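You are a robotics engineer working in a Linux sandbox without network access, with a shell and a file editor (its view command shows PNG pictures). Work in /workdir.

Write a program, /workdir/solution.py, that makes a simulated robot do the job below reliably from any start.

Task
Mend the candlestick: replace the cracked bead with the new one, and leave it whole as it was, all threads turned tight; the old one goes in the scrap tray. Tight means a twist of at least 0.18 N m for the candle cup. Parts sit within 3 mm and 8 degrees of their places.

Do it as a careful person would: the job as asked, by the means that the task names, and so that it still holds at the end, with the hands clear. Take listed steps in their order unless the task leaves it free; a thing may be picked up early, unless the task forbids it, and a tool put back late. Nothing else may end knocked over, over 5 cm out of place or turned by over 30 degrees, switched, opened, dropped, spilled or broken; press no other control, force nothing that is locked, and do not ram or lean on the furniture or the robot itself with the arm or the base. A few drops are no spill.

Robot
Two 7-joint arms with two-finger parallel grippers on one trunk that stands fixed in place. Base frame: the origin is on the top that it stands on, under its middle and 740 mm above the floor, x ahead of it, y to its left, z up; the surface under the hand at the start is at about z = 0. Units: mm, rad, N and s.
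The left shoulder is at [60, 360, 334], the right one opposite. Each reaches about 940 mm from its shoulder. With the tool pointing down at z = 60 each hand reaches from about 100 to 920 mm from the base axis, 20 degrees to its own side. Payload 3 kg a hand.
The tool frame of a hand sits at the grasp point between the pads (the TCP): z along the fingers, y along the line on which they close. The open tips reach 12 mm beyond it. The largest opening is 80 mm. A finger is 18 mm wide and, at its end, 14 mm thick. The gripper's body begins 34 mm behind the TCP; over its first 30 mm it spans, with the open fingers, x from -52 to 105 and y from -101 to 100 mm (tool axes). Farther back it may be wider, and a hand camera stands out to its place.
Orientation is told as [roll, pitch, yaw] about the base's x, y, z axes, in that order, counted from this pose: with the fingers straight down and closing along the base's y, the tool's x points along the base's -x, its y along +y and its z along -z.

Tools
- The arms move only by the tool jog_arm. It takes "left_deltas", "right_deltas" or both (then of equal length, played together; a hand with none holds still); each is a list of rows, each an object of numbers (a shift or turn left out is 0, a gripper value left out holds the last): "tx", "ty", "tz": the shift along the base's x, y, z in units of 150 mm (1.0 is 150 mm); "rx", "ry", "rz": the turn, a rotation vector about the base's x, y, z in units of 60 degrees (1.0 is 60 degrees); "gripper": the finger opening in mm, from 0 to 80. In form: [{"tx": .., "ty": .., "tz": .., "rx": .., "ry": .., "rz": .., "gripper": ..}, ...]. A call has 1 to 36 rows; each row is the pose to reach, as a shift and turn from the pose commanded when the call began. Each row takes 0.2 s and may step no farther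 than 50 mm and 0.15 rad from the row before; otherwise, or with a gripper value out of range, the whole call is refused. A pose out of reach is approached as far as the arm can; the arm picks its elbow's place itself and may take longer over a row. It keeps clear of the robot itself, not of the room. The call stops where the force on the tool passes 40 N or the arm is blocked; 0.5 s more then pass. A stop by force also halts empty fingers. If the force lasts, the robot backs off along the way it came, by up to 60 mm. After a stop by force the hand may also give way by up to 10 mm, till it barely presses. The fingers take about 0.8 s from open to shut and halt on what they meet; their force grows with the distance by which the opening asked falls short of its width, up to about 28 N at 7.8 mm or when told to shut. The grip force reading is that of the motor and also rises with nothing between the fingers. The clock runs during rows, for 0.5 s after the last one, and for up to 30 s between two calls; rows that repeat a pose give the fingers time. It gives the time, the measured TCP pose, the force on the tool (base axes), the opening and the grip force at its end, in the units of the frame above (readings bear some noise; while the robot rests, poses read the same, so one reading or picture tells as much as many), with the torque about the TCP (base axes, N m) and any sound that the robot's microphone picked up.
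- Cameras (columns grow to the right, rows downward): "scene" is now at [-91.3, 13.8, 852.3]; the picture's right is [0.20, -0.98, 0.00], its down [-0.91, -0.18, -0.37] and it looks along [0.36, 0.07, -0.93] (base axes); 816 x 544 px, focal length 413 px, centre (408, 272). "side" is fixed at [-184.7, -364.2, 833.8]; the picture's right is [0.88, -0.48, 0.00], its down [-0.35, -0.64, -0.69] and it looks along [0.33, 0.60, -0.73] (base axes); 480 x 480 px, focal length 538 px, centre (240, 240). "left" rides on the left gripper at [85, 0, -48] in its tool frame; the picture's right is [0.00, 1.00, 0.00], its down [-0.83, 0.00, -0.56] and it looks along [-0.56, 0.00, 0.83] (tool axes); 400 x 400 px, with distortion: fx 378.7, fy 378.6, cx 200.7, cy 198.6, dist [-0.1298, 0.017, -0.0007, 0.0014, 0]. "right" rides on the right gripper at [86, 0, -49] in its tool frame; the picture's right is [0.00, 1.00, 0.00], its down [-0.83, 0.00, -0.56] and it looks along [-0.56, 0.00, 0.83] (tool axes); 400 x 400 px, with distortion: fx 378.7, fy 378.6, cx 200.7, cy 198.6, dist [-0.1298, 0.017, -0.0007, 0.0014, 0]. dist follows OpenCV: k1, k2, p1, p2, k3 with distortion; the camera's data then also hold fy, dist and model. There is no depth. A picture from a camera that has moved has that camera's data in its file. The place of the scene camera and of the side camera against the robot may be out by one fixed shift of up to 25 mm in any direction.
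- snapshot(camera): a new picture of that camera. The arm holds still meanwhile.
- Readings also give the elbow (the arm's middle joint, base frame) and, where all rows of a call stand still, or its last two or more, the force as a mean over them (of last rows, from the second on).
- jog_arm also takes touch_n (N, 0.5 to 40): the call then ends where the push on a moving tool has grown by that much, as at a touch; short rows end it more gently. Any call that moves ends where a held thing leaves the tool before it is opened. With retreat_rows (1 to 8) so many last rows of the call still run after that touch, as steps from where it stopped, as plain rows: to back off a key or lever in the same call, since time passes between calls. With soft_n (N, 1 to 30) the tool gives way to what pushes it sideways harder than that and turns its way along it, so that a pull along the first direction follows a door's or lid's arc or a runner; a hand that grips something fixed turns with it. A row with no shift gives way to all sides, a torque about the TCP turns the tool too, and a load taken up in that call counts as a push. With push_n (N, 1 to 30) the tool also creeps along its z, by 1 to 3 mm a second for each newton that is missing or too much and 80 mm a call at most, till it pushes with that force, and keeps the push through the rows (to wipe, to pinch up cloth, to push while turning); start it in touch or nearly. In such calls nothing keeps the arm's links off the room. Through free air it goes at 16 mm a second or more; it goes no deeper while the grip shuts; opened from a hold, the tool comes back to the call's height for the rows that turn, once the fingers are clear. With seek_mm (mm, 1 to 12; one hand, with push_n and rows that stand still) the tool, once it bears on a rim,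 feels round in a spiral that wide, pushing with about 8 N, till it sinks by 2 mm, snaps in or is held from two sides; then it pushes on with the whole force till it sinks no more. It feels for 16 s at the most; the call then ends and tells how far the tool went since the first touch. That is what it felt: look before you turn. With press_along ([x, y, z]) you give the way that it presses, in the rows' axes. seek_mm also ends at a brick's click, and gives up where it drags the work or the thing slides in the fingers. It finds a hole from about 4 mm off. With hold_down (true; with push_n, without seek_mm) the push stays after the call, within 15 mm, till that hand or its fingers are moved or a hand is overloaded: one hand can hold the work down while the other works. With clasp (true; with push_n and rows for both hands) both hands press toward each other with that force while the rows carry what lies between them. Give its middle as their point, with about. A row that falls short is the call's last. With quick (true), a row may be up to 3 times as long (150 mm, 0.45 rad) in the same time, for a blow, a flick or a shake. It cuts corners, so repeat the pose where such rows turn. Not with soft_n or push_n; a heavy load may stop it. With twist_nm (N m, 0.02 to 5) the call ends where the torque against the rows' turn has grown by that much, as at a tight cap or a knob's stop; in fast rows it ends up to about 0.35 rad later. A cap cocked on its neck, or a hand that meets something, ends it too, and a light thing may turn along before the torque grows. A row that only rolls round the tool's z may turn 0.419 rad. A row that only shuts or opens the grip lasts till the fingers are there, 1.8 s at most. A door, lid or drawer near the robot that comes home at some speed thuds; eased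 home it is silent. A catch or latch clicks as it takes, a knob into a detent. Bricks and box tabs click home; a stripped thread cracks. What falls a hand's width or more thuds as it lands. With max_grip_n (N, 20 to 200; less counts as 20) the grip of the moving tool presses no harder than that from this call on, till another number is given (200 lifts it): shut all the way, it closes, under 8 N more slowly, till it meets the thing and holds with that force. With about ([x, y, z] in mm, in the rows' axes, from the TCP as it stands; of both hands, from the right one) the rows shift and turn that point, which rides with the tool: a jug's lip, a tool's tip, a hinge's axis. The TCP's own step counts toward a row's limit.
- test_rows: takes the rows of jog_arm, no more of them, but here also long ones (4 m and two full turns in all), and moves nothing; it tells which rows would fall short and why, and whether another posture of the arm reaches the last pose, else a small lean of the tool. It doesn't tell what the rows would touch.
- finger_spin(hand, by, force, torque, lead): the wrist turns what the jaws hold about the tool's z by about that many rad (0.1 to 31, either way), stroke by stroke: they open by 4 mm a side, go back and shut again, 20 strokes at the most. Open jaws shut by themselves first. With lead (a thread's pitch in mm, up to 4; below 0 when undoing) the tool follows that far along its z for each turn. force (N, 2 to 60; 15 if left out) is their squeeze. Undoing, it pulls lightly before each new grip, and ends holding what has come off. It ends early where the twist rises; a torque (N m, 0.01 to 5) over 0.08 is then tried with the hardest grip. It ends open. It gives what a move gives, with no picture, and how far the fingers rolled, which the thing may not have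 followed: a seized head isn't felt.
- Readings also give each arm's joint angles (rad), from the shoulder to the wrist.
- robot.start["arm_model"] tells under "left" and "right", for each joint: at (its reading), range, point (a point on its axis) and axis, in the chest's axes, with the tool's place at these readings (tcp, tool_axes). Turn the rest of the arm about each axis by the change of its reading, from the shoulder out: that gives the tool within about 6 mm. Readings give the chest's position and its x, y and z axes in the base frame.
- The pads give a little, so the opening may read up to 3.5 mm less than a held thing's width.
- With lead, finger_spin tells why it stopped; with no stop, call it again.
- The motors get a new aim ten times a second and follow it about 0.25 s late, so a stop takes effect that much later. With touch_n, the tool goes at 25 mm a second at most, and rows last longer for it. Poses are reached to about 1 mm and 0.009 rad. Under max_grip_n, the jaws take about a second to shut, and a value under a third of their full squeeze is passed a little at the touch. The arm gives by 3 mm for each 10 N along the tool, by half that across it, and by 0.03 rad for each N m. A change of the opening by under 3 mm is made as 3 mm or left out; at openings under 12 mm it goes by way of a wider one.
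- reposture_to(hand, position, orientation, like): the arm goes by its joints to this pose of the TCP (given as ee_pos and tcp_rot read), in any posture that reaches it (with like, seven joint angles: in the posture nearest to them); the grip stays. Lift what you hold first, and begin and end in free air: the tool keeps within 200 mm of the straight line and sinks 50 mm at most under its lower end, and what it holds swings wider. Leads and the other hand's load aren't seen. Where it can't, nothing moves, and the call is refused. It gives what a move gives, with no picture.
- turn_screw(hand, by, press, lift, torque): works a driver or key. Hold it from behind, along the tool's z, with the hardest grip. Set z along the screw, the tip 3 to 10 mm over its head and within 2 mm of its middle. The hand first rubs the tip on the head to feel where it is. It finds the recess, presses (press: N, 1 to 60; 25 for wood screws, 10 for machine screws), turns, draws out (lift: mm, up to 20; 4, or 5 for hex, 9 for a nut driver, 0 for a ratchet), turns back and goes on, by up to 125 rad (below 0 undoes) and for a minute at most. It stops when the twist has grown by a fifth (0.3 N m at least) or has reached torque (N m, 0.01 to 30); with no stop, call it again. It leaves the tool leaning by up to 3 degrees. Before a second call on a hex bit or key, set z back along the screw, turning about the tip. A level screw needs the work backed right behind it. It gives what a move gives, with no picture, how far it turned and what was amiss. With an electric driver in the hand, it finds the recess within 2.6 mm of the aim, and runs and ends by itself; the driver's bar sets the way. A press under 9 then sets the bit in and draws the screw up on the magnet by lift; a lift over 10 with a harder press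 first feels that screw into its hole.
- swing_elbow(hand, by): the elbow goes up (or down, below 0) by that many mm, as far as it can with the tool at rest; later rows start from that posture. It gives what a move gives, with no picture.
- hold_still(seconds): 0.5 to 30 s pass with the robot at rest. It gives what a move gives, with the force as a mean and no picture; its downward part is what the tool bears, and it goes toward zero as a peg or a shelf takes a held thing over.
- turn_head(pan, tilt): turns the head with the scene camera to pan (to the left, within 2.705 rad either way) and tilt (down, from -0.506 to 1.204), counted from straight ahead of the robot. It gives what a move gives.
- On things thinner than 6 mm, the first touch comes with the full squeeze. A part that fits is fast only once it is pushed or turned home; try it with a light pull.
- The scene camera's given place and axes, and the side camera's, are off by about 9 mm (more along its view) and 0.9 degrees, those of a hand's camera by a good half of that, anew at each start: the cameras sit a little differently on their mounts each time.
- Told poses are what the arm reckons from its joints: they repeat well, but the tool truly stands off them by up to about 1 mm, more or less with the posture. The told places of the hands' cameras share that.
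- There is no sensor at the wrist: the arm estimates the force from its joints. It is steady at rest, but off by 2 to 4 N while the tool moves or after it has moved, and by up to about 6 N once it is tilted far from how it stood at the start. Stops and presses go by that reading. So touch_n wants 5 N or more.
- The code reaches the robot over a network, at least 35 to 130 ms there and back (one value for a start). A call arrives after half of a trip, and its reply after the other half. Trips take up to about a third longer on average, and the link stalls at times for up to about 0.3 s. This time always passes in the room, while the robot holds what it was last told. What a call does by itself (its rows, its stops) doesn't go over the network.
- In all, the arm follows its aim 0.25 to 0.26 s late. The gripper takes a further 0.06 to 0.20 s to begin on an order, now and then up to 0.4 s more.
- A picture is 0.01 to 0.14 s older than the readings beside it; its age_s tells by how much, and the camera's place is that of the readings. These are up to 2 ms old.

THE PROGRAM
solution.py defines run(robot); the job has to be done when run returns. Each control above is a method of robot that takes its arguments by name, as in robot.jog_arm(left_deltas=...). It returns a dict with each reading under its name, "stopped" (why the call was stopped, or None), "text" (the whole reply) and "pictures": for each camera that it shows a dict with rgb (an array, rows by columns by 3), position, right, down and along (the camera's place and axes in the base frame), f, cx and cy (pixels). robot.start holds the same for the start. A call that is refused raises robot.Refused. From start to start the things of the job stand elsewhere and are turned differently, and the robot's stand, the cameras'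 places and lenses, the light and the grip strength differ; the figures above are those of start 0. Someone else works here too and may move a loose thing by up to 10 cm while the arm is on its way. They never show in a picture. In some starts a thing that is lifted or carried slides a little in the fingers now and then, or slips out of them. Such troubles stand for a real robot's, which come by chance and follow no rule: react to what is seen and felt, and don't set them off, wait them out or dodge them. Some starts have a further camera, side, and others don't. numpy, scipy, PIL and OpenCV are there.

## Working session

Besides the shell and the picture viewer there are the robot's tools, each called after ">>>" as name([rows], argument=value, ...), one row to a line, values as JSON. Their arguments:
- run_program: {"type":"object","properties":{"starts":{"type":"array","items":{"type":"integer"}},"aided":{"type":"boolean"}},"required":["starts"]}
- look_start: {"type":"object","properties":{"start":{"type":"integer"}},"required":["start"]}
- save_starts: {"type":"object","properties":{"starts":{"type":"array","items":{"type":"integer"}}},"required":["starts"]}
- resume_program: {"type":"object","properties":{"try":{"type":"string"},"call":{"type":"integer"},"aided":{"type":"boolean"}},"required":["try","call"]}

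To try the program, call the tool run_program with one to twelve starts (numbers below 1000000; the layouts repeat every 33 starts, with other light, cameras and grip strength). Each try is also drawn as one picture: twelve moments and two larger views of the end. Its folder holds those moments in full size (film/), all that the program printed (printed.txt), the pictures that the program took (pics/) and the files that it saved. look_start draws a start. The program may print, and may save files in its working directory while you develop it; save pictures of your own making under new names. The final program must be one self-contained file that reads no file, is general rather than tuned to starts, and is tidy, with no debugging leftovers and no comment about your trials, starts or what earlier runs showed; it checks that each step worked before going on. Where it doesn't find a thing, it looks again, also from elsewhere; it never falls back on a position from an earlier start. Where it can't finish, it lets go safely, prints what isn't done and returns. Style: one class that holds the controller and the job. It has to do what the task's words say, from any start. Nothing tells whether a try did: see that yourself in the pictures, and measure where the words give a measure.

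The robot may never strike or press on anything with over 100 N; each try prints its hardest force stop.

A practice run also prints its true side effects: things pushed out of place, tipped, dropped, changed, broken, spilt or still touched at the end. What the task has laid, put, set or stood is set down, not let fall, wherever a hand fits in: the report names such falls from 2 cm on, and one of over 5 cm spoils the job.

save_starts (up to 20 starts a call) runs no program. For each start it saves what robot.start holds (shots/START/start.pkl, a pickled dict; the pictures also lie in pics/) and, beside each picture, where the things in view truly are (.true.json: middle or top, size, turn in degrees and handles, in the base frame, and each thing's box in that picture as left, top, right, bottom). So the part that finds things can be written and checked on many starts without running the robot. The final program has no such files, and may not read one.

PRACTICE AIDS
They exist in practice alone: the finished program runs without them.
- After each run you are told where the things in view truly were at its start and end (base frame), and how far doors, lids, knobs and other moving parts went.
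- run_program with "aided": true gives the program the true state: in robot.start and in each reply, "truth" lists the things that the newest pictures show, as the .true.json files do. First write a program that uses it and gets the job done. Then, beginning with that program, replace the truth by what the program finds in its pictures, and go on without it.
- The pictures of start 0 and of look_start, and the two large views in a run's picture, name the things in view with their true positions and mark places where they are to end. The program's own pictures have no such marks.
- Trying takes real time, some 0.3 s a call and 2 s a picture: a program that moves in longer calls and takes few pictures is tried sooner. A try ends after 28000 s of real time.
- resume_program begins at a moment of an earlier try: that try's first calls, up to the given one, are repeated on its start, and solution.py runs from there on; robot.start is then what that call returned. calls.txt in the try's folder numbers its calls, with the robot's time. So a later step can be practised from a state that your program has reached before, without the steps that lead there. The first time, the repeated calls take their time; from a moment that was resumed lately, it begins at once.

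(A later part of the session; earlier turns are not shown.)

```bash
cd /workdir; cat src/*.py > solution.py; cp solution.py solution_plain47.py; wc -l solution.py; awk 'length>120' solution.py | wc -l; python3 -c "import ast;ast.parse(open('solution.py').read())"; grep -n "open(\|pickle\|truth\|print(" solution.py; sed -n 1,330p solution.py
```

```text
1498 solution.py
0
1469:            print(f"Trouble: {trouble}.")
1494:        print(f"Not done: {'; '.join(undone)}." if undone else "The candlestick is mended.")
"""Mend the candlestick: swap its cracked bead for the new one and screw the cup tight again.

Lengths are in mm and angles in rad, in the robot's base frame unless said otherwise.
"""
import math
from operator import itemgetter

import cv2
import numpy as np
from scipy.optimize import least_squares
from scipy.spatial.distance import cdist
from scipy.spatial.transform import Rotation

first = itemgetter(0)

HANDS = ("right", "left")
UP = np.array([0.0, 0.0, 1.0])
DOWN = np.diag([-1.0, 1.0, -1.0])

# The arms: joints turn about z and y in turn, each a link's offset from the one before.
SHOULDER = {"left": np.array([60.0, 360, 334]), "right": np.array([60.0, -360, 334])}
SENSE = {"left": np.array([-1.0, 1, -1, 1, -1, 1, -1]), "right": np.ones(7)}
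LINKS = np.array([[0, 0, 0], [0, 0, 0], [0, 0, 0], [82.5, 0, 316], [-82.5, 0, 384], [0, 0, 0], [-88, 0, 207]])
EFFORT = np.array([1.0, 1.5, 1.0, 1.5, 0.6, 0.6, 0.35])
ELBOW_BEND = 0.9

# The posture of an idle arm, and how it changes as the shoulder turns under the resting hand.
REST = np.array([0, -0.37, -0.49, 2.35, 0, 1.78, 0])
SWIVEL = np.array([1, 0.17, -1.13, -0.1, 0, 0.29, 0])

# Balls that cover the right arm (link, x, y, z, radius), of which the left is the mirror image,
# and a hand (x, y, z, radius in the tool frame).
ARM = np.array([
    (0, 0, -82, -20, 58), (0, -10, -30, -45, 60), (1, 0, 80, 15, 60), (1, 0, 30, 50, 60), (1, 0, 0, 130, 58),
    (1, 0, 0, 200, 58), (2, 0, 0, 250, 55), (2, 45, 30, 290, 55), (2, 82, 55, 316, 56),
    (3, 0, -55, 0, 56), (3, -45, -30, 35, 55), (3, -82, 0, 75, 57), (4, 0, 0, -240, 57), (4, 0, 35, -185, 50),
    (4, 0, 75, -135, 38), (4, 0, 85, -90, 38), (4, 0, 88, -50, 40), (4, 0, 82, 0, 50), (4, 0, 30, 0, 50),
    (5, 0, 0, 0, 48), (5, -45, 0, 0, 48), (5, -88, 0, -32, 50), (5, -88, 0, 20, 46), (6, 0, 0, -137, 46),
    (6, 0, -50, -128, 26), (6, 0, -74, -126, 25), (6, 0, 60, -96, 12), (6, 0, 88, -96, 14)])
PALM = np.array(
    [(0, y, -50, 17) for y in (-86, -58, -29, 0, 29, 58, 86)] + [(0, y, -80, 21) for y in (-81, -41, 0, 41, 81)]
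    + [(0, 0, -105, 32), (-40, 0, -58, 16), (-40, 0, -76, 16), (42, 0, -85, 9), (60, 0, -77, 9)]
    + [(x, 0, z, 14) for x in (82, 96) for z in (-52, -69)], float)
FINGER = np.array([(0, 7, 3, 9), (0, 9, -11, 12), (0, 12, -25, 14)], float)

# How far from the TCP a part's middle may lie for the pads to hold it (tool axes).
PADS = np.array([6.5, 5, 9.5])

# Upright prisms (x, y, yaw, half length, half width, rounding, foot, top): the robot's stand, the
# arms' plates and the bounds of the room that the arms keep to.
STAND = [(0, 0, 0, 0, 0, 50, 0, 46), (0, 0, 0, 0, 0, 42, 46, 92), (-21, 0, 0, 90, 20, 6, 91, 106)]
FIXED = np.array(
    STAND + [(19, y, 0, 83, 65, 30, 0, 25) for y in (-360, 360)]
    + [(x, 0, 0, 1000, 2000, 0, 0, top) for x, top in ((1550, 2000), (-1290, 2000), (-1110, 290))]
    + [(0, y, 0, 2000, 1000, 0, 0, 220) for y in (-1520, 1520)])

# Balls that cover the mast, the head and the arms' pedestals, and how far a hand has to keep from the robot.
TRUNK = np.array(
    [(-8 - 152 * t, 0, 110 + 740 * t, 20) for t in np.linspace(0, 1, 24)] + [(-140, 0, 860, 110)]
    + [ball for side in (-1, 1) for ball in [(23, 348 * side, 47, 86), (63, 351 * side, 102, 86)]
       + [(60, 358 * side, z, 60) for z in (165, 200, 235, 270)]])
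BERTH = 12

# What the arms keep above until the table has been seen.
UNSEEN = (380, 0, 0, 230, 520, 0, 0, 270)

# The hand's camera and its line of sight, in the tool frame.
LENS, SIGHT = np.array([86.0, 0, -49]), np.array([-0.56, 0, 0.83])

# The parts: radius, height, height of the middle on the whole candlestick, width between the
# fingers, where the middle lies in the tool frame when held, the lean of the tool that keeps the
# palm clear of the rod, and by how much that lean may be missed.
PARTS = {
    "large": dict(radius=23, height=42, seat=51),
    "cracked": dict(radius=20, height=36, seat=90, width=40, hold=(2, 0, 1.5), lean=0.7, askew=0.2),
    "new": dict(radius=20, height=36, seat=90, width=40, hold=(3.5, 0, 2), lean=0.7, askew=0.2),
    "flat": dict(radius=22, height=19, seat=117.5, width=44, hold=(-1, 0, 2.4), lean=0.7, askew=0.2),
    "small": dict(radius=17, height=26, seat=140, width=34, hold=(0, 0, 1.2), lean=0.7, askew=0.2),
    "cup": dict(radius=18, height=40, seat=173, width=30, hold=(0, 0, 6), lean=0.0, askew=0.06),
}

# The tilts in which a fallen part may lie, and how far off them.
CUP_TILTS, BEAD_TILTS = ((1.465, np.pi), 1e-4), ((0.5, 0.95, 1.5), 0.3)

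NAMES = {"stick": "the candlestick", "tray": "the scrap tray", "cup": "the candle cup",
         **{name: f"the {name} bead" for name in ("cracked", "new", "flat", "small")}}
FOUND = ("large", "cracked", "flat", "small", "cup")
MENDED = ("large", "new", "flat", "small", "cup")

# The height of the rod's tip, the turns and the depth of the cup's thread, and the twist asked (N m).
ROD_TOP = 162
THREAD = 3
TIGHT = 0.18

# The tray (half length, half width, height, floor) and the standing leaflet (half length, half depth, height).
TRAY = (60, 50, 24, 4)
LEAFLET = (210, 96, 265)

# The middle of the table's near part, and the middle and radius of the search for the leaflet.
MIDDLE = np.array([170.0, 0, 0])
LEAFLET_SITE = (np.array([450.0, 50, 0]), 300)

# The turns and leans of the tool to choose from, and the leans in which it can work at the table.
YAWS = np.arange(24) * np.pi / 12
LEANS = np.array([-0.55, -0.4, -0.2, 0, 0.35, 0.55, 0.7, 0.85, 0.95, 1.05])
TABLE_LEANS = (-0.45, 0.9)

# How far before a part the tool stops to look, and how high a travelling hand keeps.
BACK_OFF, CRUISE = 60, 45
MOST_STEPS, MOST_TROUBLES = 200, 30

# Shapes as convex pieces turned on a lathe (radius and height about the middle), and the rings
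# on their ends (radius, height, shade inside, least cosine of the view from which they show).
SHAPES = {name: [[(PARTS[name]["radius"] * math.cos(a), PARTS[name]["height"] / 2 * math.sin(a) / math.sin(arc))
                  for a in np.linspace(-arc, arc, 21)]]
          for name, arc in dict(large=1.15, cracked=1.12, new=1.12, flat=1.0, small=0.96).items()}
SHAPES["cup"] = [[(9.5, -20), (9.5, -14)], [(9.5, -14), (15, -8), (15, 16)], [(15, 16), (18, 20)]]
SHAPES["foot"] = [[(51, 0), (52, 2), (52, 11), (47, 16)]]
RINGS = {name: [(radius, end * (part["height"] / 2 - depth), None, 0.4) for end in (1, -1)
                for radius, depth in ((3.55, 0.7), (4.35, 0))] for name, part in PARTS.items()}
RINGS["cup"] = [(11.5, 20, "dark", 0.25)]
RINGS["rod"] = [(2.2, ROD_TOP, "bright", 0.97)]

# Colours as stretches in the plane of log(red / green) and log(blue / green), and their spread.
TABLE_COLOUR = np.array([0.265, -0.225])
COLOURS = {
    "large": ((-0.45, 0.0), (-1.8, 0.1), 0.17),
    "cracked": ((0.55, 0.25), (1.5, 0.6), 0.13),
    "new": ((0.55, 0.25), (1.5, 0.6), 0.13),
    "flat": ((0.04, -0.16), (0.09, -0.36), 0.055),
    "small": ((0.3, 0.4), (0.55, 1.2), 0.15),
    "cup": ((0.35, -0.75), (0.55, -1.6), 0.22),
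    "tray": ((0.7, 0.0), (1.7, -0.2), 0.1),
    "paper": ((0.0, -0.03), (0.04, -0.11), 0.05),
    "table": ((0.21, -0.15), (0.31, -0.26), 0.05),
}


class Mender:
    """Holds the controller (kinematics, planning, moves, vision) and the job."""

    def __init__(self, robot):
        self.robot = robot
        self.now = robot.start
        self.limits = np.array(robot.start["arm_model"]["right"]["range"])
        self.limits[3, 0] = ELBOW_BEND
        self.rng = np.random.default_rng(0)
        self.hand = HANDS[0]
        self.commanded = self.pose()
        self.cast = {}
        self.mount = {camera: np.zeros(6) for camera in (*HANDS, "scene")}
        self.overview = None
        self.surveyed = None
        self.calibrated = set()
        self.stick = None
        self.tray = None
        self.leaflet = None
        self.stack = list(FOUND)
        self.loose = {}
        self.held = None
        self.gauged = 0.0
        self.lost = []
        self.blanks = []
        self.shunned = []
        self.awkward = {hand: np.zeros((0, 7)) for hand in HANDS}
        self.entered = []
        self.misses = 0
        self.troubles = 0
        self.swap = False
        self.wound = THREAD * 2 * np.pi + 0.7
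        self.seat = None
        self.twists = []
        self.scrapped = False
        self.tight = False

    # ------------------------------------------------------------------ kinematics

    @staticmethod
    def spin(axis, angle):
        """Rotation matrices about the x, y or z axis (0, 1, 2) for any array of angles."""
        angle = np.asarray(angle, float)
        turn = np.zeros(angle.shape + (3, 3))
        i, j = (axis + 1) % 3, (axis + 2) % 3
        turn[..., axis, axis] = 1
        turn[..., i, i] = turn[..., j, j] = np.cos(angle)
        turn[..., j, i] = np.sin(angle)
        turn[..., i, j] = -np.sin(angle)
        return turn

    def aim(self, yaw, lean):
        """The tool's axes with the fingers down, leant so that the camera rises, then turned."""
        return self.spin(2, yaw) @ self.spin(1, lean) @ DOWN

    def chain(self, joints, hand=None):
        """Places and axes of an arm's seven links; the last is the tool."""
        hand = hand or self.hand
        joints = np.asarray(joints, float) * SENSE[hand]
        turn = np.broadcast_to(np.eye(3), joints.shape[:-1] + (3, 3))
        place, places, turns = SHOULDER[hand], [], []
        for k in range(7):
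            place = place + turn @ LINKS[k]
            turn = turn @ self.spin(1 if k % 2 else 2, joints[..., k])
            places.append(place)
            turns.append(turn)
        return np.stack(places, -2), np.stack(turns, -3)

    def slack(self, joints):
        """How far the postures are from the nearest joint limit."""
        return np.minimum(joints - self.limits[:, 0], self.limits[:, 1] - joints).min(-1)

    def postures(self, place, turn):
        """Postures that reach a pose, one for each of many angles of the last joint."""
        q7 = np.linspace(*self.limits[6], 72) * SENSE[self.hand][6]
        wrist = turn @ self.spin(2, -q7)
        span = place - wrist @ LINKS[6] - SHOULDER[self.hand]
        upper, fore = np.linalg.norm(LINKS[3:5], axis=1)
        straight = math.atan2(LINKS[3, 0], LINKS[3, 2]) - math.atan2(LINKS[4, 0], LINKS[4, 2])
        found = []
        with np.errstate(invalid="ignore", divide="ignore"):
            q4 = straight + np.arccos(((span ** 2).sum(1) - upper ** 2 - fore ** 2) / (2 * upper * fore))
            in_fore = self.spin(1, -q4) @ LINKS[3] + LINKS[4]
            in_wrist = np.einsum("nij,ni->nj", wrist, span)
            roll = np.arcsin(-in_wrist[:, 1] / in_fore[:, 0])
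            for q5 in (roll, np.pi - roll):
                q6 = np.arctan2(in_fore[:, 0] * np.cos(q5), in_fore[:, 2]) - np.arctan2(in_wrist[:, 0], in_wrist[:, 2])
                arm = wrist @ self.spin(1, -q6) @ self.spin(2, -q5) @ self.spin(1, -q4)
                for s in (1, -1):
                    q1 = np.arctan2(s * arm[:, 1, 2], s * arm[:, 0, 2])
                    q3 = np.arctan2(s * arm[:, 2, 1], -s * arm[:, 2, 0])
                    found.append(np.stack([q1, s * np.arccos(arm[:, 2, 2]), q3, q4, q5, q6, q7], 1))
        middle = self.limits.mean(1)
        found = (np.concatenate(found) * SENSE[self.hand] - middle + np.pi) % (2 * np.pi) - np.pi + middle
        return found[self.slack(found) > 0]

    def follow(self, joints, place, turn):
        """The postures in which short straight moves to these poses end."""
        for _ in range(2):
            places, turns = self.chain(joints)
            axes = np.stack([turns[..., k, :, 1 if k % 2 else 2] for k in range(7)], -2) * SENSE[self.hand][:, None]
            rates = np.concatenate([np.cross(axes, places[..., 6:, :] - places) / 300, axes], -1)
            twist = np.cross(turns[..., 6, :, :], turn, axis=-2).sum(-1) / 2
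            error = np.concatenate([(place - places[..., 6, :]) / 300, twist], -1)
            square = np.swapaxes(rates, -1, -2) @ rates + 1e-5 * np.eye(6)
            joints = joints + (rates @ np.linalg.solve(square, error[..., None]))[..., 0]
        return joints

    # ------------------------------------------------------------------ room around the arms

    def obstacles(self, spare=None):
        """Prisms and balls that this arm must keep off; spare names a part that it may touch."""
        prisms = [*FIXED, UNSEEN] if self.overview is None else list(FIXED)
        if self.stick is not None:
            prisms += [(*self.stick[:2], 0, 0, 0, 52, 0, 22), (*self.stick[:2], 0, 0, 0, 30, 0, 30)]
            if spare not in self.stack:
                prisms.append((*self.stick[:2], 0, 0, 0, 3, 0, ROD_TOP))
                for name in self.stack:
                    part = PARTS[name]
                    prisms.append((*self.stick[:2], 0, 0, 0, part["radius"], 0, part["seat"] + part["height"] / 2))
        for name, (centre, _) in self.loose.items():
            if name != spare:
                prisms.append((*centre[:2], 0, 0, 0, PARTS[name]["radius"] + 2, 0, centre[2] + 20))
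        if self.tray is not None:
            (x, y, yaw), (length, width, height, _) = self.tray, TRAY
            for u, v, a, b in ((length - 2, 0, 2, width), (2 - length, 0, 2, width),
                               (0, width - 2, length, 2), (0, 2 - width, length, 2)):
                prisms.append((*([x, y] + self.spin(2, yaw)[:2, :2] @ [u, v]), yaw, a, b, 0, 0, height))
        if self.leaflet is not None:
            length, depth, height = LEAFLET
            for t in np.arange(8) / 8:
                prisms.append((*self.leaflet, length, depth * (1 - t), 10, 0, height * (t + 1 / 8) + 8))
        other = HANDS[1 - HANDS.index(self.hand)]
        places, turns = self.chain(self.joints(other), other)
        balls = np.r_[self.arm_balls(places, turns, other), self.hand_balls(places[6], turns[6], 80)]
        return np.array(prisms, np.float32), np.r_[TRUNK, balls]

    def arm_balls(self, places, turns, hand=None):
        """Balls that cover an arm whose links stand so."""
        link, offsets = ARM[:, 0], ARM[:, 1:4] * [1, SENSE[hand or self.hand][0], 1]
        centres = places[..., link, :] + np.einsum("...nij,nj->...ni", turns[..., link, :, :], offsets)
        return np.concatenate([centres, np.broadcast_to(ARM[:, 4:], centres.shape[:-1] + (1,))], -1)

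    @staticmethod
    def hand_balls(place, turn, opening, load=0):
        """Balls that cover the palm, then the fingers, then a held thing of radius load."""
        finger = FINGER + [0, opening / 2, 0, 0]
        local = np.concatenate([PALM, finger, finger * [1, -1, 1, 1], [(0, 0, 0, load)]])
        centres = place[..., None, :] + local[:, :3] @ np.swapaxes(turn, -1, -2)
        return np.concatenate([centres, np.broadcast_to(local[:, 3:], centres.shape[:-1] + (1,))], -1)

    @staticmethod
    def gaps(balls, obstacles, berth=BERTH):
        """Each ball's distance from the nearest obstacle, the robot's own parts counting as wider by berth."""
        prisms, others = obstacles
        x, y, z = (balls[..., k, None].astype(np.float32) for k in range(3))
        x, y, cos, sin = x - prisms[:, 0], y - prisms[:, 1], np.cos(prisms[:, 2]), np.sin(prisms[:, 2])

        def corner(a, b):
            return np.hypot(np.maximum(a, 0), np.maximum(b, 0)) + np.minimum(np.maximum(a, b), 0)

        side = corner(abs(x * cos + y * sin) - prisms[:, 3], abs(y * cos - x * sin) - prisms[:, 4]) - prisms[:, 5]
        solid = corner(side, np.maximum(prisms[:, 6] - z, z - prisms[:, 7]))
        solid[..., :len(STAND)] -= 0.7 * berth
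        round_ = (cdist(balls[..., :3].reshape(-1, 3), others[:, :3]) - others[:, 3]).min(1) - berth
        return np.minimum(solid.min(-1), round_.reshape(balls.shape[:-1])) - balls[..., 3]

    def arm_room(self, joints, obstacles):
        """The least distance of the arm's links from the obstacles, the table and each other."""
        places, turns = self.chain(joints)
        arm = self.arm_balls(places, turns)
        palm = self.hand_balls(places[..., 6, :], turns[..., 6, :, :], 80)[..., :len(PALM), :]
        moving = arm[..., 5:, :]
        room = np.minimum(self.gaps(moving, obstacles, 2), moving[..., 2] - moving[..., 3]).min(-1)
        for near, far, give in ((arm[..., :7, :], arm[..., 14:, :], -2), (arm[..., :7, :], palm, -4),
                                (arm[..., 12:18, :], palm[..., [0, 6, 7, 11, 18, 20], :], 15)):
            between = near[..., :, None, :] - far[..., None, :, :]
            apart = np.linalg.norm(between[..., :3], axis=-1) - near[..., :, None, 3] - far[..., None, :, 3]
            room = np.minimum(room, apart.min((-1, -2)) + give)
        return room

    def rooms(self, joints, obstacles):
        """The room of a travelling arm, the hand's height over the cruising level, and each hand ball's room."""
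        places, turns = self.chain(joints)
        load = PARTS[self.held[0]]["radius"] + 10 if self.held else 0
        balls = self.hand_balls(places[..., 6, :], turns[..., 6, :, :], self.reading("opening"), load)
        height = (balls[..., 2] - balls[..., 3]).min(-1) - CRUISE
        whole = np.stack([self.arm_room(joints, obstacles), height], -1)
        return np.concatenate([whole, self.gaps(balls, obstacles)], -1)

    # ------------------------------------------------------------------ planning
```

>>> run_program(starts=[200,201,202,203,204,205,206,207,208,209,210,211])

```text
start 200: the program ran to its end; ended at 532 s after 326 calls; force stops 0; side effects: none; picture: runs/047_start200/film.png
truly, at the start (base frame, mm): candlestick foot middle [53.0, -144.0, 81.0], turned -59.0 degrees; large bead middle [53.0, -144.0, 51.0], turned -59.0 degrees; bead middle [268.0, -89.0, 18.0], turned -3.0 degrees; flat bead middle [53.0, -144.0, 117.0], turned -59.0 degrees; small bead middle [53.0, -144.0, 140.0], turned -59.0 degrees; candle cup middle [53.0, -144.0, 173.0], turned -59.0 degrees; cracked bead middle [53.0, -144.0, 90.0], turned -59.0 degrees; scrap tray top [230.0, -318.0, 4.0], turned -62.0 degrees; candlestick leaflet middle [427.0, -97.0, 133.0], turned -92.0 degrees; scrap tray middle [230.0, -318.0, 12.0], turned -62.0 degrees
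truly, at the end (base frame, mm): candlestick foot middle [53.0, -146.0, 81.0], turned -62.0 degrees; large bead middle [53.0, -146.0, 51.0], turned -62.0 degrees; bead middle [53.0, -146.0, 90.0], turned 173.0 degrees; flat bead middle [53.0, -146.0, 117.0], turned -46.0 degrees; small bead middle [53.0, -146.0, 140.0], turned -50.0 degrees; candle cup middle [53.0, -146.0, 173.0], turned -63.0 degrees; cracked bead middle [235.0, -313.0, 22.0], turned -28.0 degrees; scrap tray top [230.0, -318.0, 4.0], turned -62.0 degrees; scrap tray middle [230.0, -318.0, 12.0], turned -62.0 degrees
The candlestick is mended.

start 201: the program ran to its end; ended at 528 s after 328 calls; force stops 0; side effects: none; picture: runs/047_start201/film.png
truly, at the start (base frame, mm): candlestick foot middle [264.0, -37.0, 81.0], turned -124.0 degrees; large bead middle [264.0, -37.0, 51.0], turned -124.0 degrees; bead middle [222.0, -159.0, 18.0], turned 121.0 degrees; flat bead middle [264.0, -37.0, 117.0], turned -124.0 degrees; small bead middle [264.0, -37.0, 140.0], turned -124.0 degrees; candle cup middle [264.0, -37.0, 173.0], turned -124.0 degrees; cracked bead middle [264.0, -37.0, 90.0], turned -124.0 degrees; scrap tray top [61.0, -137.0, 4.0], turned -71.0 degrees; candlestick leaflet middle [482.0, 93.0, 133.0], turned -81.0 degrees
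truly, at the end (base frame, mm): candlestick foot middle [267.0, -40.0, 81.0], turned -129.0 degrees; large bead middle [267.0, -40.0, 51.0], turned -129.0 degrees; bead middle [267.0, -40.0, 90.0], turned 71.0 degrees; flat bead middle [267.0, -39.0, 117.0], turned -69.0 degrees; small bead middle [267.0, -40.0, 140.0], turned 172.0 degrees; candle cup middle [267.0, -40.0, 173.0], turned 78.0 degrees; cracked bead middle [61.0, -138.0, 22.0], turned -53.0 degrees; scrap tray top [61.0, -137.0, 4.0], turned -71.0 degrees
The candlestick is mended.

start 202: the program ran to its end; ended at 1118 s after 626 calls; force stops 0; side effects: none; picture: runs/047_start202/film.png
truly, at the start (base frame, mm): candlestick foot middle [184.0, 111.0, 81.0], turned -17.0 degrees; large bead middle [184.0, 111.0, 51.0], turned -17.0 degrees; bead middle [155.0, -8.0, 18.0], turned 24.0 degrees; flat bead middle [184.0, 111.0, 117.0], turned -17.0 degrees; small bead middle [184.0, 111.0, 140.0], turned -17.0 degrees; candle cup middle [184.0, 111.0, 173.0], turned -17.0 degrees; cracked bead middle [184.0, 111.0, 90.0], turned -17.0 degrees; scrap tray top [154.0, -183.0, 4.0], turned 67.0 degrees; candlestick leaflet middle [403.0, 108.0, 133.0], turned -102.0 degrees
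truly, at the end (base frame, mm): candlestick foot middle [185.0, 111.0, 81.0], turned -16.0 degrees; large bead middle [185.0, 111.0, 51.0], turned -16.0 degrees; bead middle [185.0, 111.0, 90.0], turned 144.0 degrees; flat bead middle [185.0, 111.0, 118.0], turned -2.0 degrees; small bead middle [185.0, 111.0, 140.0], turned -26.0 degrees; candle cup middle [264.0, -31.0, 16.0], turned -41.0 degrees; cracked bead middle [152.0, -183.0, 22.0], turned -77.0 degrees; scrap tray top [154.0, -183.0, 4.0], turned 67.0 degrees
Trouble: the candle cup didn't go down the rod.
Trouble: the candle cup isn't where it was.
Trouble: the right arm has no clear way there.
Trouble: the left arm has no clear way there.
Trouble: the right arm has no clear way there.
Trouble: the left arm has no clear way there.
Trouble: the right arm has no clear way there.
Trouble: the left arm has no clear way there.
Trouble: the right arm has no clear way there.
Trouble: the left arm has no clear way there.
Trouble: the right arm has no clear way there.
Trouble: the left arm has no clear way there.
Trouble: the right arm has no clear way there.
Trouble: the left arm has no clear way there.
Trouble: the right arm has no clear way there.
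Trouble: the left arm has no clear way there.
Trouble: the right arm has no clear way there.
Trouble: the left arm has no clear way there.
Trouble: the right arm has no clear way there.
Trouble: the left arm has no clear way there.
Trouble: the right arm has no clear way there.
Trouble: the left arm has no clear way there.
Trouble: the right arm has no clear way there.
Trouble: the left arm has no clear way there.
Trouble: the right arm has no clear way there.
Trouble: the left arm has no clear way there.
Trouble: the right arm has no clear way there.
Trouble: the left arm has no clear way there.
Trouble: the right arm has no clear way there.
Trouble: the left arm has no clear way there.
Not done: the candle cup isn't on the rod; the cup isn't tight.

start 203: the program ran to its end; ended at 216 s after 128 calls; force stops 0; side effects: none; picture: runs/047_start203/film.png
truly, at the start (base frame, mm): candlestick foot middle [277.0, -24.0, 81.0], turned -83.0 degrees; large bead middle [277.0, -24.0, 51.0], turned -83.0 degrees; bead middle [185.0, 107.0, 18.0], turned -81.0 degrees; flat bead middle [277.0, -24.0, 117.0], turned -83.0 degrees; small bead middle [277.0, -24.0, 140.0], turned -83.0 degrees; candle cup middle [277.0, -24.0, 173.0], turned -83.0 degrees; cracked bead middle [277.0, -24.0, 90.0], turned -83.0 degrees; scrap tray top [102.0, -164.0, 4.0], turned 177.0 degrees; candlestick leaflet middle [497.0, 57.0, 133.0], turned -88.0 degrees
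truly, at the end (base frame, mm): candlestick foot middle [277.0, -25.0, 81.0], turned -82.0 degrees; large bead middle [277.0, -25.0, 51.0], turned -82.0 degrees; bead middle [185.0, 107.0, 18.0], turned -81.0 degrees; flat bead middle [277.0, -25.0, 118.0], turned -81.0 degrees; small bead middle [277.0, -25.0, 140.0], turned -81.0 degrees; candle cup middle [277.0, -25.0, 176.0], turned 146.0 degrees; cracked bead middle [277.0, -25.0, 90.0], turned -82.0 degrees; scrap tray top [102.0, -164.0, 4.0], turned 177.0 degrees
Trouble: no spot of the table is free.
Trouble: no spot of the table is free.
Trouble: no spot of the table is free.
Trouble: no spot of the table is free.
Trouble: no spot of the table is free.
Trouble: no spot of the table is free.
Trouble: no spot of the table is free.
Trouble: no spot of the table is free.
Trouble: no spot of the table is free.
Trouble: no spot of the table is free.
Trouble: no spot of the table is free.
Trouble: no spot of the table is free.
Trouble: no spot of the table is free.
Trouble: no spot of the table is free.
Trouble: no spot of the table is free.
Trouble: no spot of the table is free.
Trouble: no spot of the table is free.
Trouble: no spot of the table is free.
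Trouble: no spot of the table is free.
Trouble: no spot of the table is free.
Trouble: no spot of the table is free.
Trouble: no spot of the table is free.
Trouble: no spot of the table is free.
Trouble: no spot of the table is free.
Trouble: no spot of the table is free.
Trouble: no spot of the table is free.
Trouble: no spot of the table is free.
Trouble: no spot of the table is free.
Trouble: no spot of the table is free.
Trouble: no spot of the table is free.
Trouble: no spot of the table is free.
Trouble: no spot of the table is free.
Not done: the new bead isn't on the rod; the candle cup isn't on the rod; the cracked bead isn't in the tray; the cup isn't tight.

start 204: the program ran to its end; ended at 590 s after 359 calls; force stops 0; side effects: none; picture: runs/047_start204/film.png
truly, at the start (base frame, mm): candlestick foot middle [177.0, 141.0, 81.0], turned -165.0 degrees; large bead middle [177.0, 141.0, 51.0], turned -165.0 degrees; bead middle [18.0, 92.0, 18.0], turned 170.0 degrees; flat bead middle [177.0, 141.0, 117.0], turned -165.0 degrees; small bead middle [177.0, 141.0, 140.0], turned -165.0 degrees; candle cup middle [177.0, 141.0, 173.0], turned -165.0 degrees; cracked bead middle [177.0, 141.0, 90.0], turned -165.0 degrees; scrap tray top [139.0, -86.0, 4.0], turned -5.0 degrees; candlestick leaflet middle [404.0, 216.0, 133.0], turned -99.0 degrees
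truly, at the end (base frame, mm): candlestick foot middle [177.0, 148.0, 81.0], turned -178.0 degrees; large bead middle [177.0, 148.0, 51.0], turned -178.0 degrees; bead middle [177.0, 147.0, 90.0], turned 171.0 degrees; flat bead middle [177.0, 147.0, 117.0], turned -165.0 degrees; small bead middle [177.0, 148.0, 140.0], turned 63.0 degrees; candle cup middle [177.0, 148.0, 173.0], turned -58.0 degrees; cracked bead middle [142.0, -85.0, 22.0], turned -179.0 degrees; scrap tray top [139.0, -86.0, 4.0], turned -5.0 degrees; candlestick leaflet middle [404.0, 216.0, 133.0], turned -99.0 degrees
The candlestick is mended.

start 205: the program ran to its end; ended at 589 s after 366 calls; force stops 0; side effects: none; picture: runs/047_start205/film.png
truly, at the start (base frame, mm): candlestick foot middle [215.0, 126.0, 81.0], turned -154.0 degrees; large bead middle [215.0, 126.0, 51.0], turned -154.0 degrees; bead middle [90.0, -3.0, 18.0], turned 27.0 degrees; flat bead middle [215.0, 126.0, 117.0], turned -154.0 degrees; small bead middle [215.0, 126.0, 140.0], turned -154.0 degrees; candle cup middle [215.0, 126.0, 173.0], turned -154.0 degrees; cracked bead middle [215.0, 126.0, 90.0], turned -154.0 degrees; scrap tray top [40.0, -154.0, 4.0], turned -58.0 degrees; candlestick leaflet middle [440.0, 206.0, 133.0], turned -87.0 degrees
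truly, at the end (base frame, mm): candlestick foot middle [220.0, 142.0, 81.0], turned -180.0 degrees; large bead middle [220.0, 142.0, 51.0], turned -180.0 degrees; bead middle [219.0, 142.0, 90.0], turned 87.0 degrees; flat bead middle [219.0, 142.0, 117.0], turned -60.0 degrees; small bead middle [220.0, 142.0, 140.0], turned 151.0 degrees; candle cup middle [220.0, 142.0, 173.0], turned -29.0 degrees; cracked bead middle [50.0, -171.0, 22.0], turned -136.0 degrees; scrap tray top [40.0, -154.0, 4.0], turned -58.0 degrees; candlestick leaflet middle [440.0, 206.0, 133.0], turned -87.0 degrees
The candlestick is mended.

start 206: the program ran to its end; ended at 831 s after 539 calls; force stops 0; side effects: none; picture: runs/047_start206/film.png
truly, at the start (base frame, mm): candlestick foot middle [164.0, 241.0, 81.0], turned -118.0 degrees; large bead middle [164.0, 241.0, 51.0], turned -118.0 degrees; bead middle [91.0, 43.0, 18.0], turned 16.0 degrees; flat bead middle [164.0, 241.0, 117.0], turned -118.0 degrees; small bead middle [164.0, 241.0, 140.0], turned -118.0 degrees; candle cup middle [164.0, 241.0, 173.0], turned -118.0 degrees; cracked bead middle [164.0, 241.0, 90.0], turned -118.0 degrees; scrap tray top [179.0, -139.0, 4.0], turned 116.0 degrees; candlestick leaflet middle [475.0, 83.0, 133.0], turned -78.0 degrees
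truly, at the end (base frame, mm): candlestick foot middle [164.0, 248.0, 81.0], turned -120.0 degrees; large bead middle [164.0, 248.0, 51.0], turned -120.0 degrees; bead middle [164.0, 248.0, 90.0], turned -4.0 degrees; flat bead middle [164.0, 248.0, 117.0], turned -104.0 degrees; small bead middle [164.0, 248.0, 140.0], turned -137.0 degrees; candle cup middle [164.0, 248.0, 173.0], turned 67.0 degrees; cracked bead middle [177.0, -139.0, 22.0], turned -40.0 degrees; scrap tray top [179.0, -139.0, 4.0], turned 116.0 degrees
The candlestick is mended.

start 207: the program ran to its end; ended at 571 s after 363 calls; force stops 0; side effects: none; picture: runs/047_start207/film.png
truly, at the start (base frame, mm): candlestick foot middle [100.0, 134.0, 81.0], turned -60.0 degrees; large bead middle [100.0, 134.0, 51.0], turned -60.0 degrees; bead middle [124.0, 26.0, 18.0], turned -3.0 degrees; flat bead middle [100.0, 134.0, 117.0], turned -60.0 degrees; small bead middle [100.0, 134.0, 140.0], turned -60.0 degrees; candle cup middle [100.0, 134.0, 173.0], turned -60.0 degrees; cracked bead middle [100.0, 134.0, 90.0], turned -60.0 degrees; scrap tray top [58.0, -150.0, 4.0], turned -111.0 degrees; candlestick leaflet middle [437.0, 128.0, 133.0], turned -102.0 degrees
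truly, at the end (base frame, mm): candlestick foot middle [96.0, 149.0, 81.0], turned -84.0 degrees; large bead middle [96.0, 149.0, 51.0], turned -84.0 degrees; bead middle [96.0, 150.0, 90.0], turned 13.0 degrees; flat bead middle [96.0, 150.0, 117.0], turned -69.0 degrees; small bead middle [96.0, 150.0, 140.0], turned -107.0 degrees; candle cup middle [96.0, 149.0, 173.0], turned 64.0 degrees; cracked bead middle [57.0, -147.0, 22.0], turned -55.0 degrees; scrap tray top [58.0, -150.0, 4.0], turned -111.0 degrees
The candlestick is mended.

start 208: the program ran to its end; ended at 646 s after 387 calls; force stops 0; side effects: none; picture: runs/047_start208/film.png
truly, at the start (base frame, mm): candlestick foot middle [156.0, 127.0, 81.0], turned -58.0 degrees; large bead middle [156.0, 127.0, 51.0], turned -58.0 degrees; bead middle [108.0, -20.0, 18.0], turned 134.0 degrees; flat bead middle [156.0, 127.0, 117.0], turned -58.0 degrees; small bead middle [156.0, 127.0, 140.0], turned -58.0 degrees; candle cup middle [156.0, 127.0, 173.0], turned -58.0 degrees; cracked bead middle [156.0, 127.0, 90.0], turned -58.0 degrees; scrap tray top [144.0, -161.0, 4.0], turned -58.0 degrees; candlestick leaflet middle [374.0, 209.0, 133.0], turned -94.0 degrees
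truly, at the end (base frame, mm): candlestick foot middle [154.0, 140.0, 81.0], turned -76.0 degrees; large bead middle [154.0, 140.0, 51.0], turned -76.0 degrees; bead middle [154.0, 140.0, 90.0], turned 150.0 degrees; flat bead middle [154.0, 140.0, 117.0], turned -75.0 degrees; small bead middle [154.0, 140.0, 140.0], turned -81.0 degrees; candle cup middle [154.0, 140.0, 173.0], turned -154.0 degrees; cracked bead middle [143.0, -163.0, 22.0], turned -100.0 degrees; scrap tray top [144.0, -161.0, 4.0], turned -58.0 degrees; candlestick leaflet middle [374.0, 209.0, 133.0], turned -94.0 degrees
The candlestick is mended.

start 209: the program ran to its end; ended at 584 s after 364 calls; force stops 0; side effects: none; picture: runs/047_start209/film.png
truly, at the start (base frame, mm): candlestick foot middle [237.0, -67.0, 81.0], turned -139.0 degrees; large bead middle [237.0, -67.0, 51.0], turned -139.0 degrees; bead middle [45.0, -158.0, 18.0], turned -17.0 degrees; flat bead middle [237.0, -67.0, 117.0], turned -139.0 degrees; small bead middle [237.0, -67.0, 140.0], turned -139.0 degrees; candle cup middle [237.0, -67.0, 173.0], turned -139.0 degrees; cracked bead middle [237.0, -67.0, 90.0], turned -139.0 degrees; scrap tray top [211.0, -224.0, 4.0], turned -9.0 degrees; candlestick leaflet middle [505.0, -84.0, 133.0], turned -89.0 degrees; scrap tray middle [211.0, -224.0, 12.0], turned -9.0 degrees
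truly, at the end (base frame, mm): candlestick foot middle [240.0, -74.0, 81.0], turned -158.0 degrees; large bead middle [240.0, -74.0, 51.0], turned -158.0 degrees; bead middle [240.0, -73.0, 90.0], turned -127.0 degrees; flat bead middle [240.0, -74.0, 117.0], turned -142.0 degrees; small bead middle [240.0, -73.0, 140.0], turned -158.0 degrees; candle cup middle [240.0, -74.0, 173.0], turned 18.0 degrees; cracked bead middle [211.0, -227.0, 22.0], turned 11.0 degrees; scrap tray top [211.0, -224.0, 4.0], turned -9.0 degrees; scrap tray middle [211.0, -224.0, 12.0], turned -9.0 degrees
The candlestick is mended.

start 210: the program ran to its end; ended at 557 s after 334 calls; force stops 0; side effects: none; picture: runs/047_start210/film.png
truly, at the start (base frame, mm): candlestick foot middle [169.0, 142.0, 81.0], turned -45.0 degrees; large bead middle [169.0, 142.0, 51.0], turned -45.0 degrees; bead middle [153.0, 13.0, 18.0], turned -72.0 degrees; flat bead middle [169.0, 142.0, 117.0], turned -45.0 degrees; small bead middle [169.0, 142.0, 140.0], turned -45.0 degrees; candle cup middle [169.0, 142.0, 173.0], turned -45.0 degrees; cracked bead middle [169.0, 142.0, 90.0], turned -45.0 degrees; scrap tray top [71.0, -157.0, 4.0], turned -74.0 degrees; candlestick leaflet middle [439.0, 68.0, 133.0], turned -84.0 degrees
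truly, at the end (base frame, mm): candlestick foot middle [169.0, 148.0, 81.0], turned -53.0 degrees; large bead middle [169.0, 148.0, 51.0], turned -53.0 degrees; bead middle [168.0, 148.0, 90.0], turned -79.0 degrees; flat bead middle [168.0, 148.0, 117.0], turned -67.0 degrees; small bead middle [169.0, 148.0, 140.0], turned 4.0 degrees; candle cup middle [169.0, 148.0, 173.0], turned -99.0 degrees; cracked bead middle [71.0, -157.0, 22.0], turned 17.0 degrees; scrap tray top [71.0, -157.0, 4.0], turned -74.0 degrees
The candlestick is mended.

start 211: the program ran to its end; ended at 599 s after 379 calls; force stops 0; side effects: none; picture: runs/047_start211/film.png
truly, at the start (base frame, mm): candlestick foot middle [130.0, 146.0, 81.0], turned -75.0 degrees; large bead middle [130.0, 146.0, 51.0], turned -75.0 degrees; bead middle [181.0, 3.0, 18.0], turned 179.0 degrees; flat bead middle [130.0, 146.0, 117.0], turned -75.0 degrees; small bead middle [130.0, 146.0, 140.0], turned -75.0 degrees; candle cup middle [130.0, 146.0, 173.0], turned -75.0 degrees; cracked bead middle [130.0, 146.0, 90.0], turned -75.0 degrees; scrap tray top [67.0, -167.0, 4.0], turned -99.0 degrees; candlestick leaflet middle [432.0, -40.0, 133.0], turned -70.0 degrees
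truly, at the end (base frame, mm): candlestick foot middle [129.0, 147.0, 81.0], turned -85.0 degrees; large bead middle [129.0, 147.0, 51.0], turned -85.0 degrees; bead middle [129.0, 147.0, 90.0], turned -162.0 degrees; flat bead middle [129.0, 147.0, 117.0], turned -84.0 degrees; small bead middle [129.0, 147.0, 140.0], turned -152.0 degrees; candle cup middle [129.0, 147.0, 173.0], turned -175.0 degrees; cracked bead middle [66.0, -167.0, 22.0], turned -28.0 degrees; scrap tray top [67.0, -167.0, 4.0], turned -99.0 degrees
Trouble: the candle cup didn't go down the rod.
The candlestick is mended.
```

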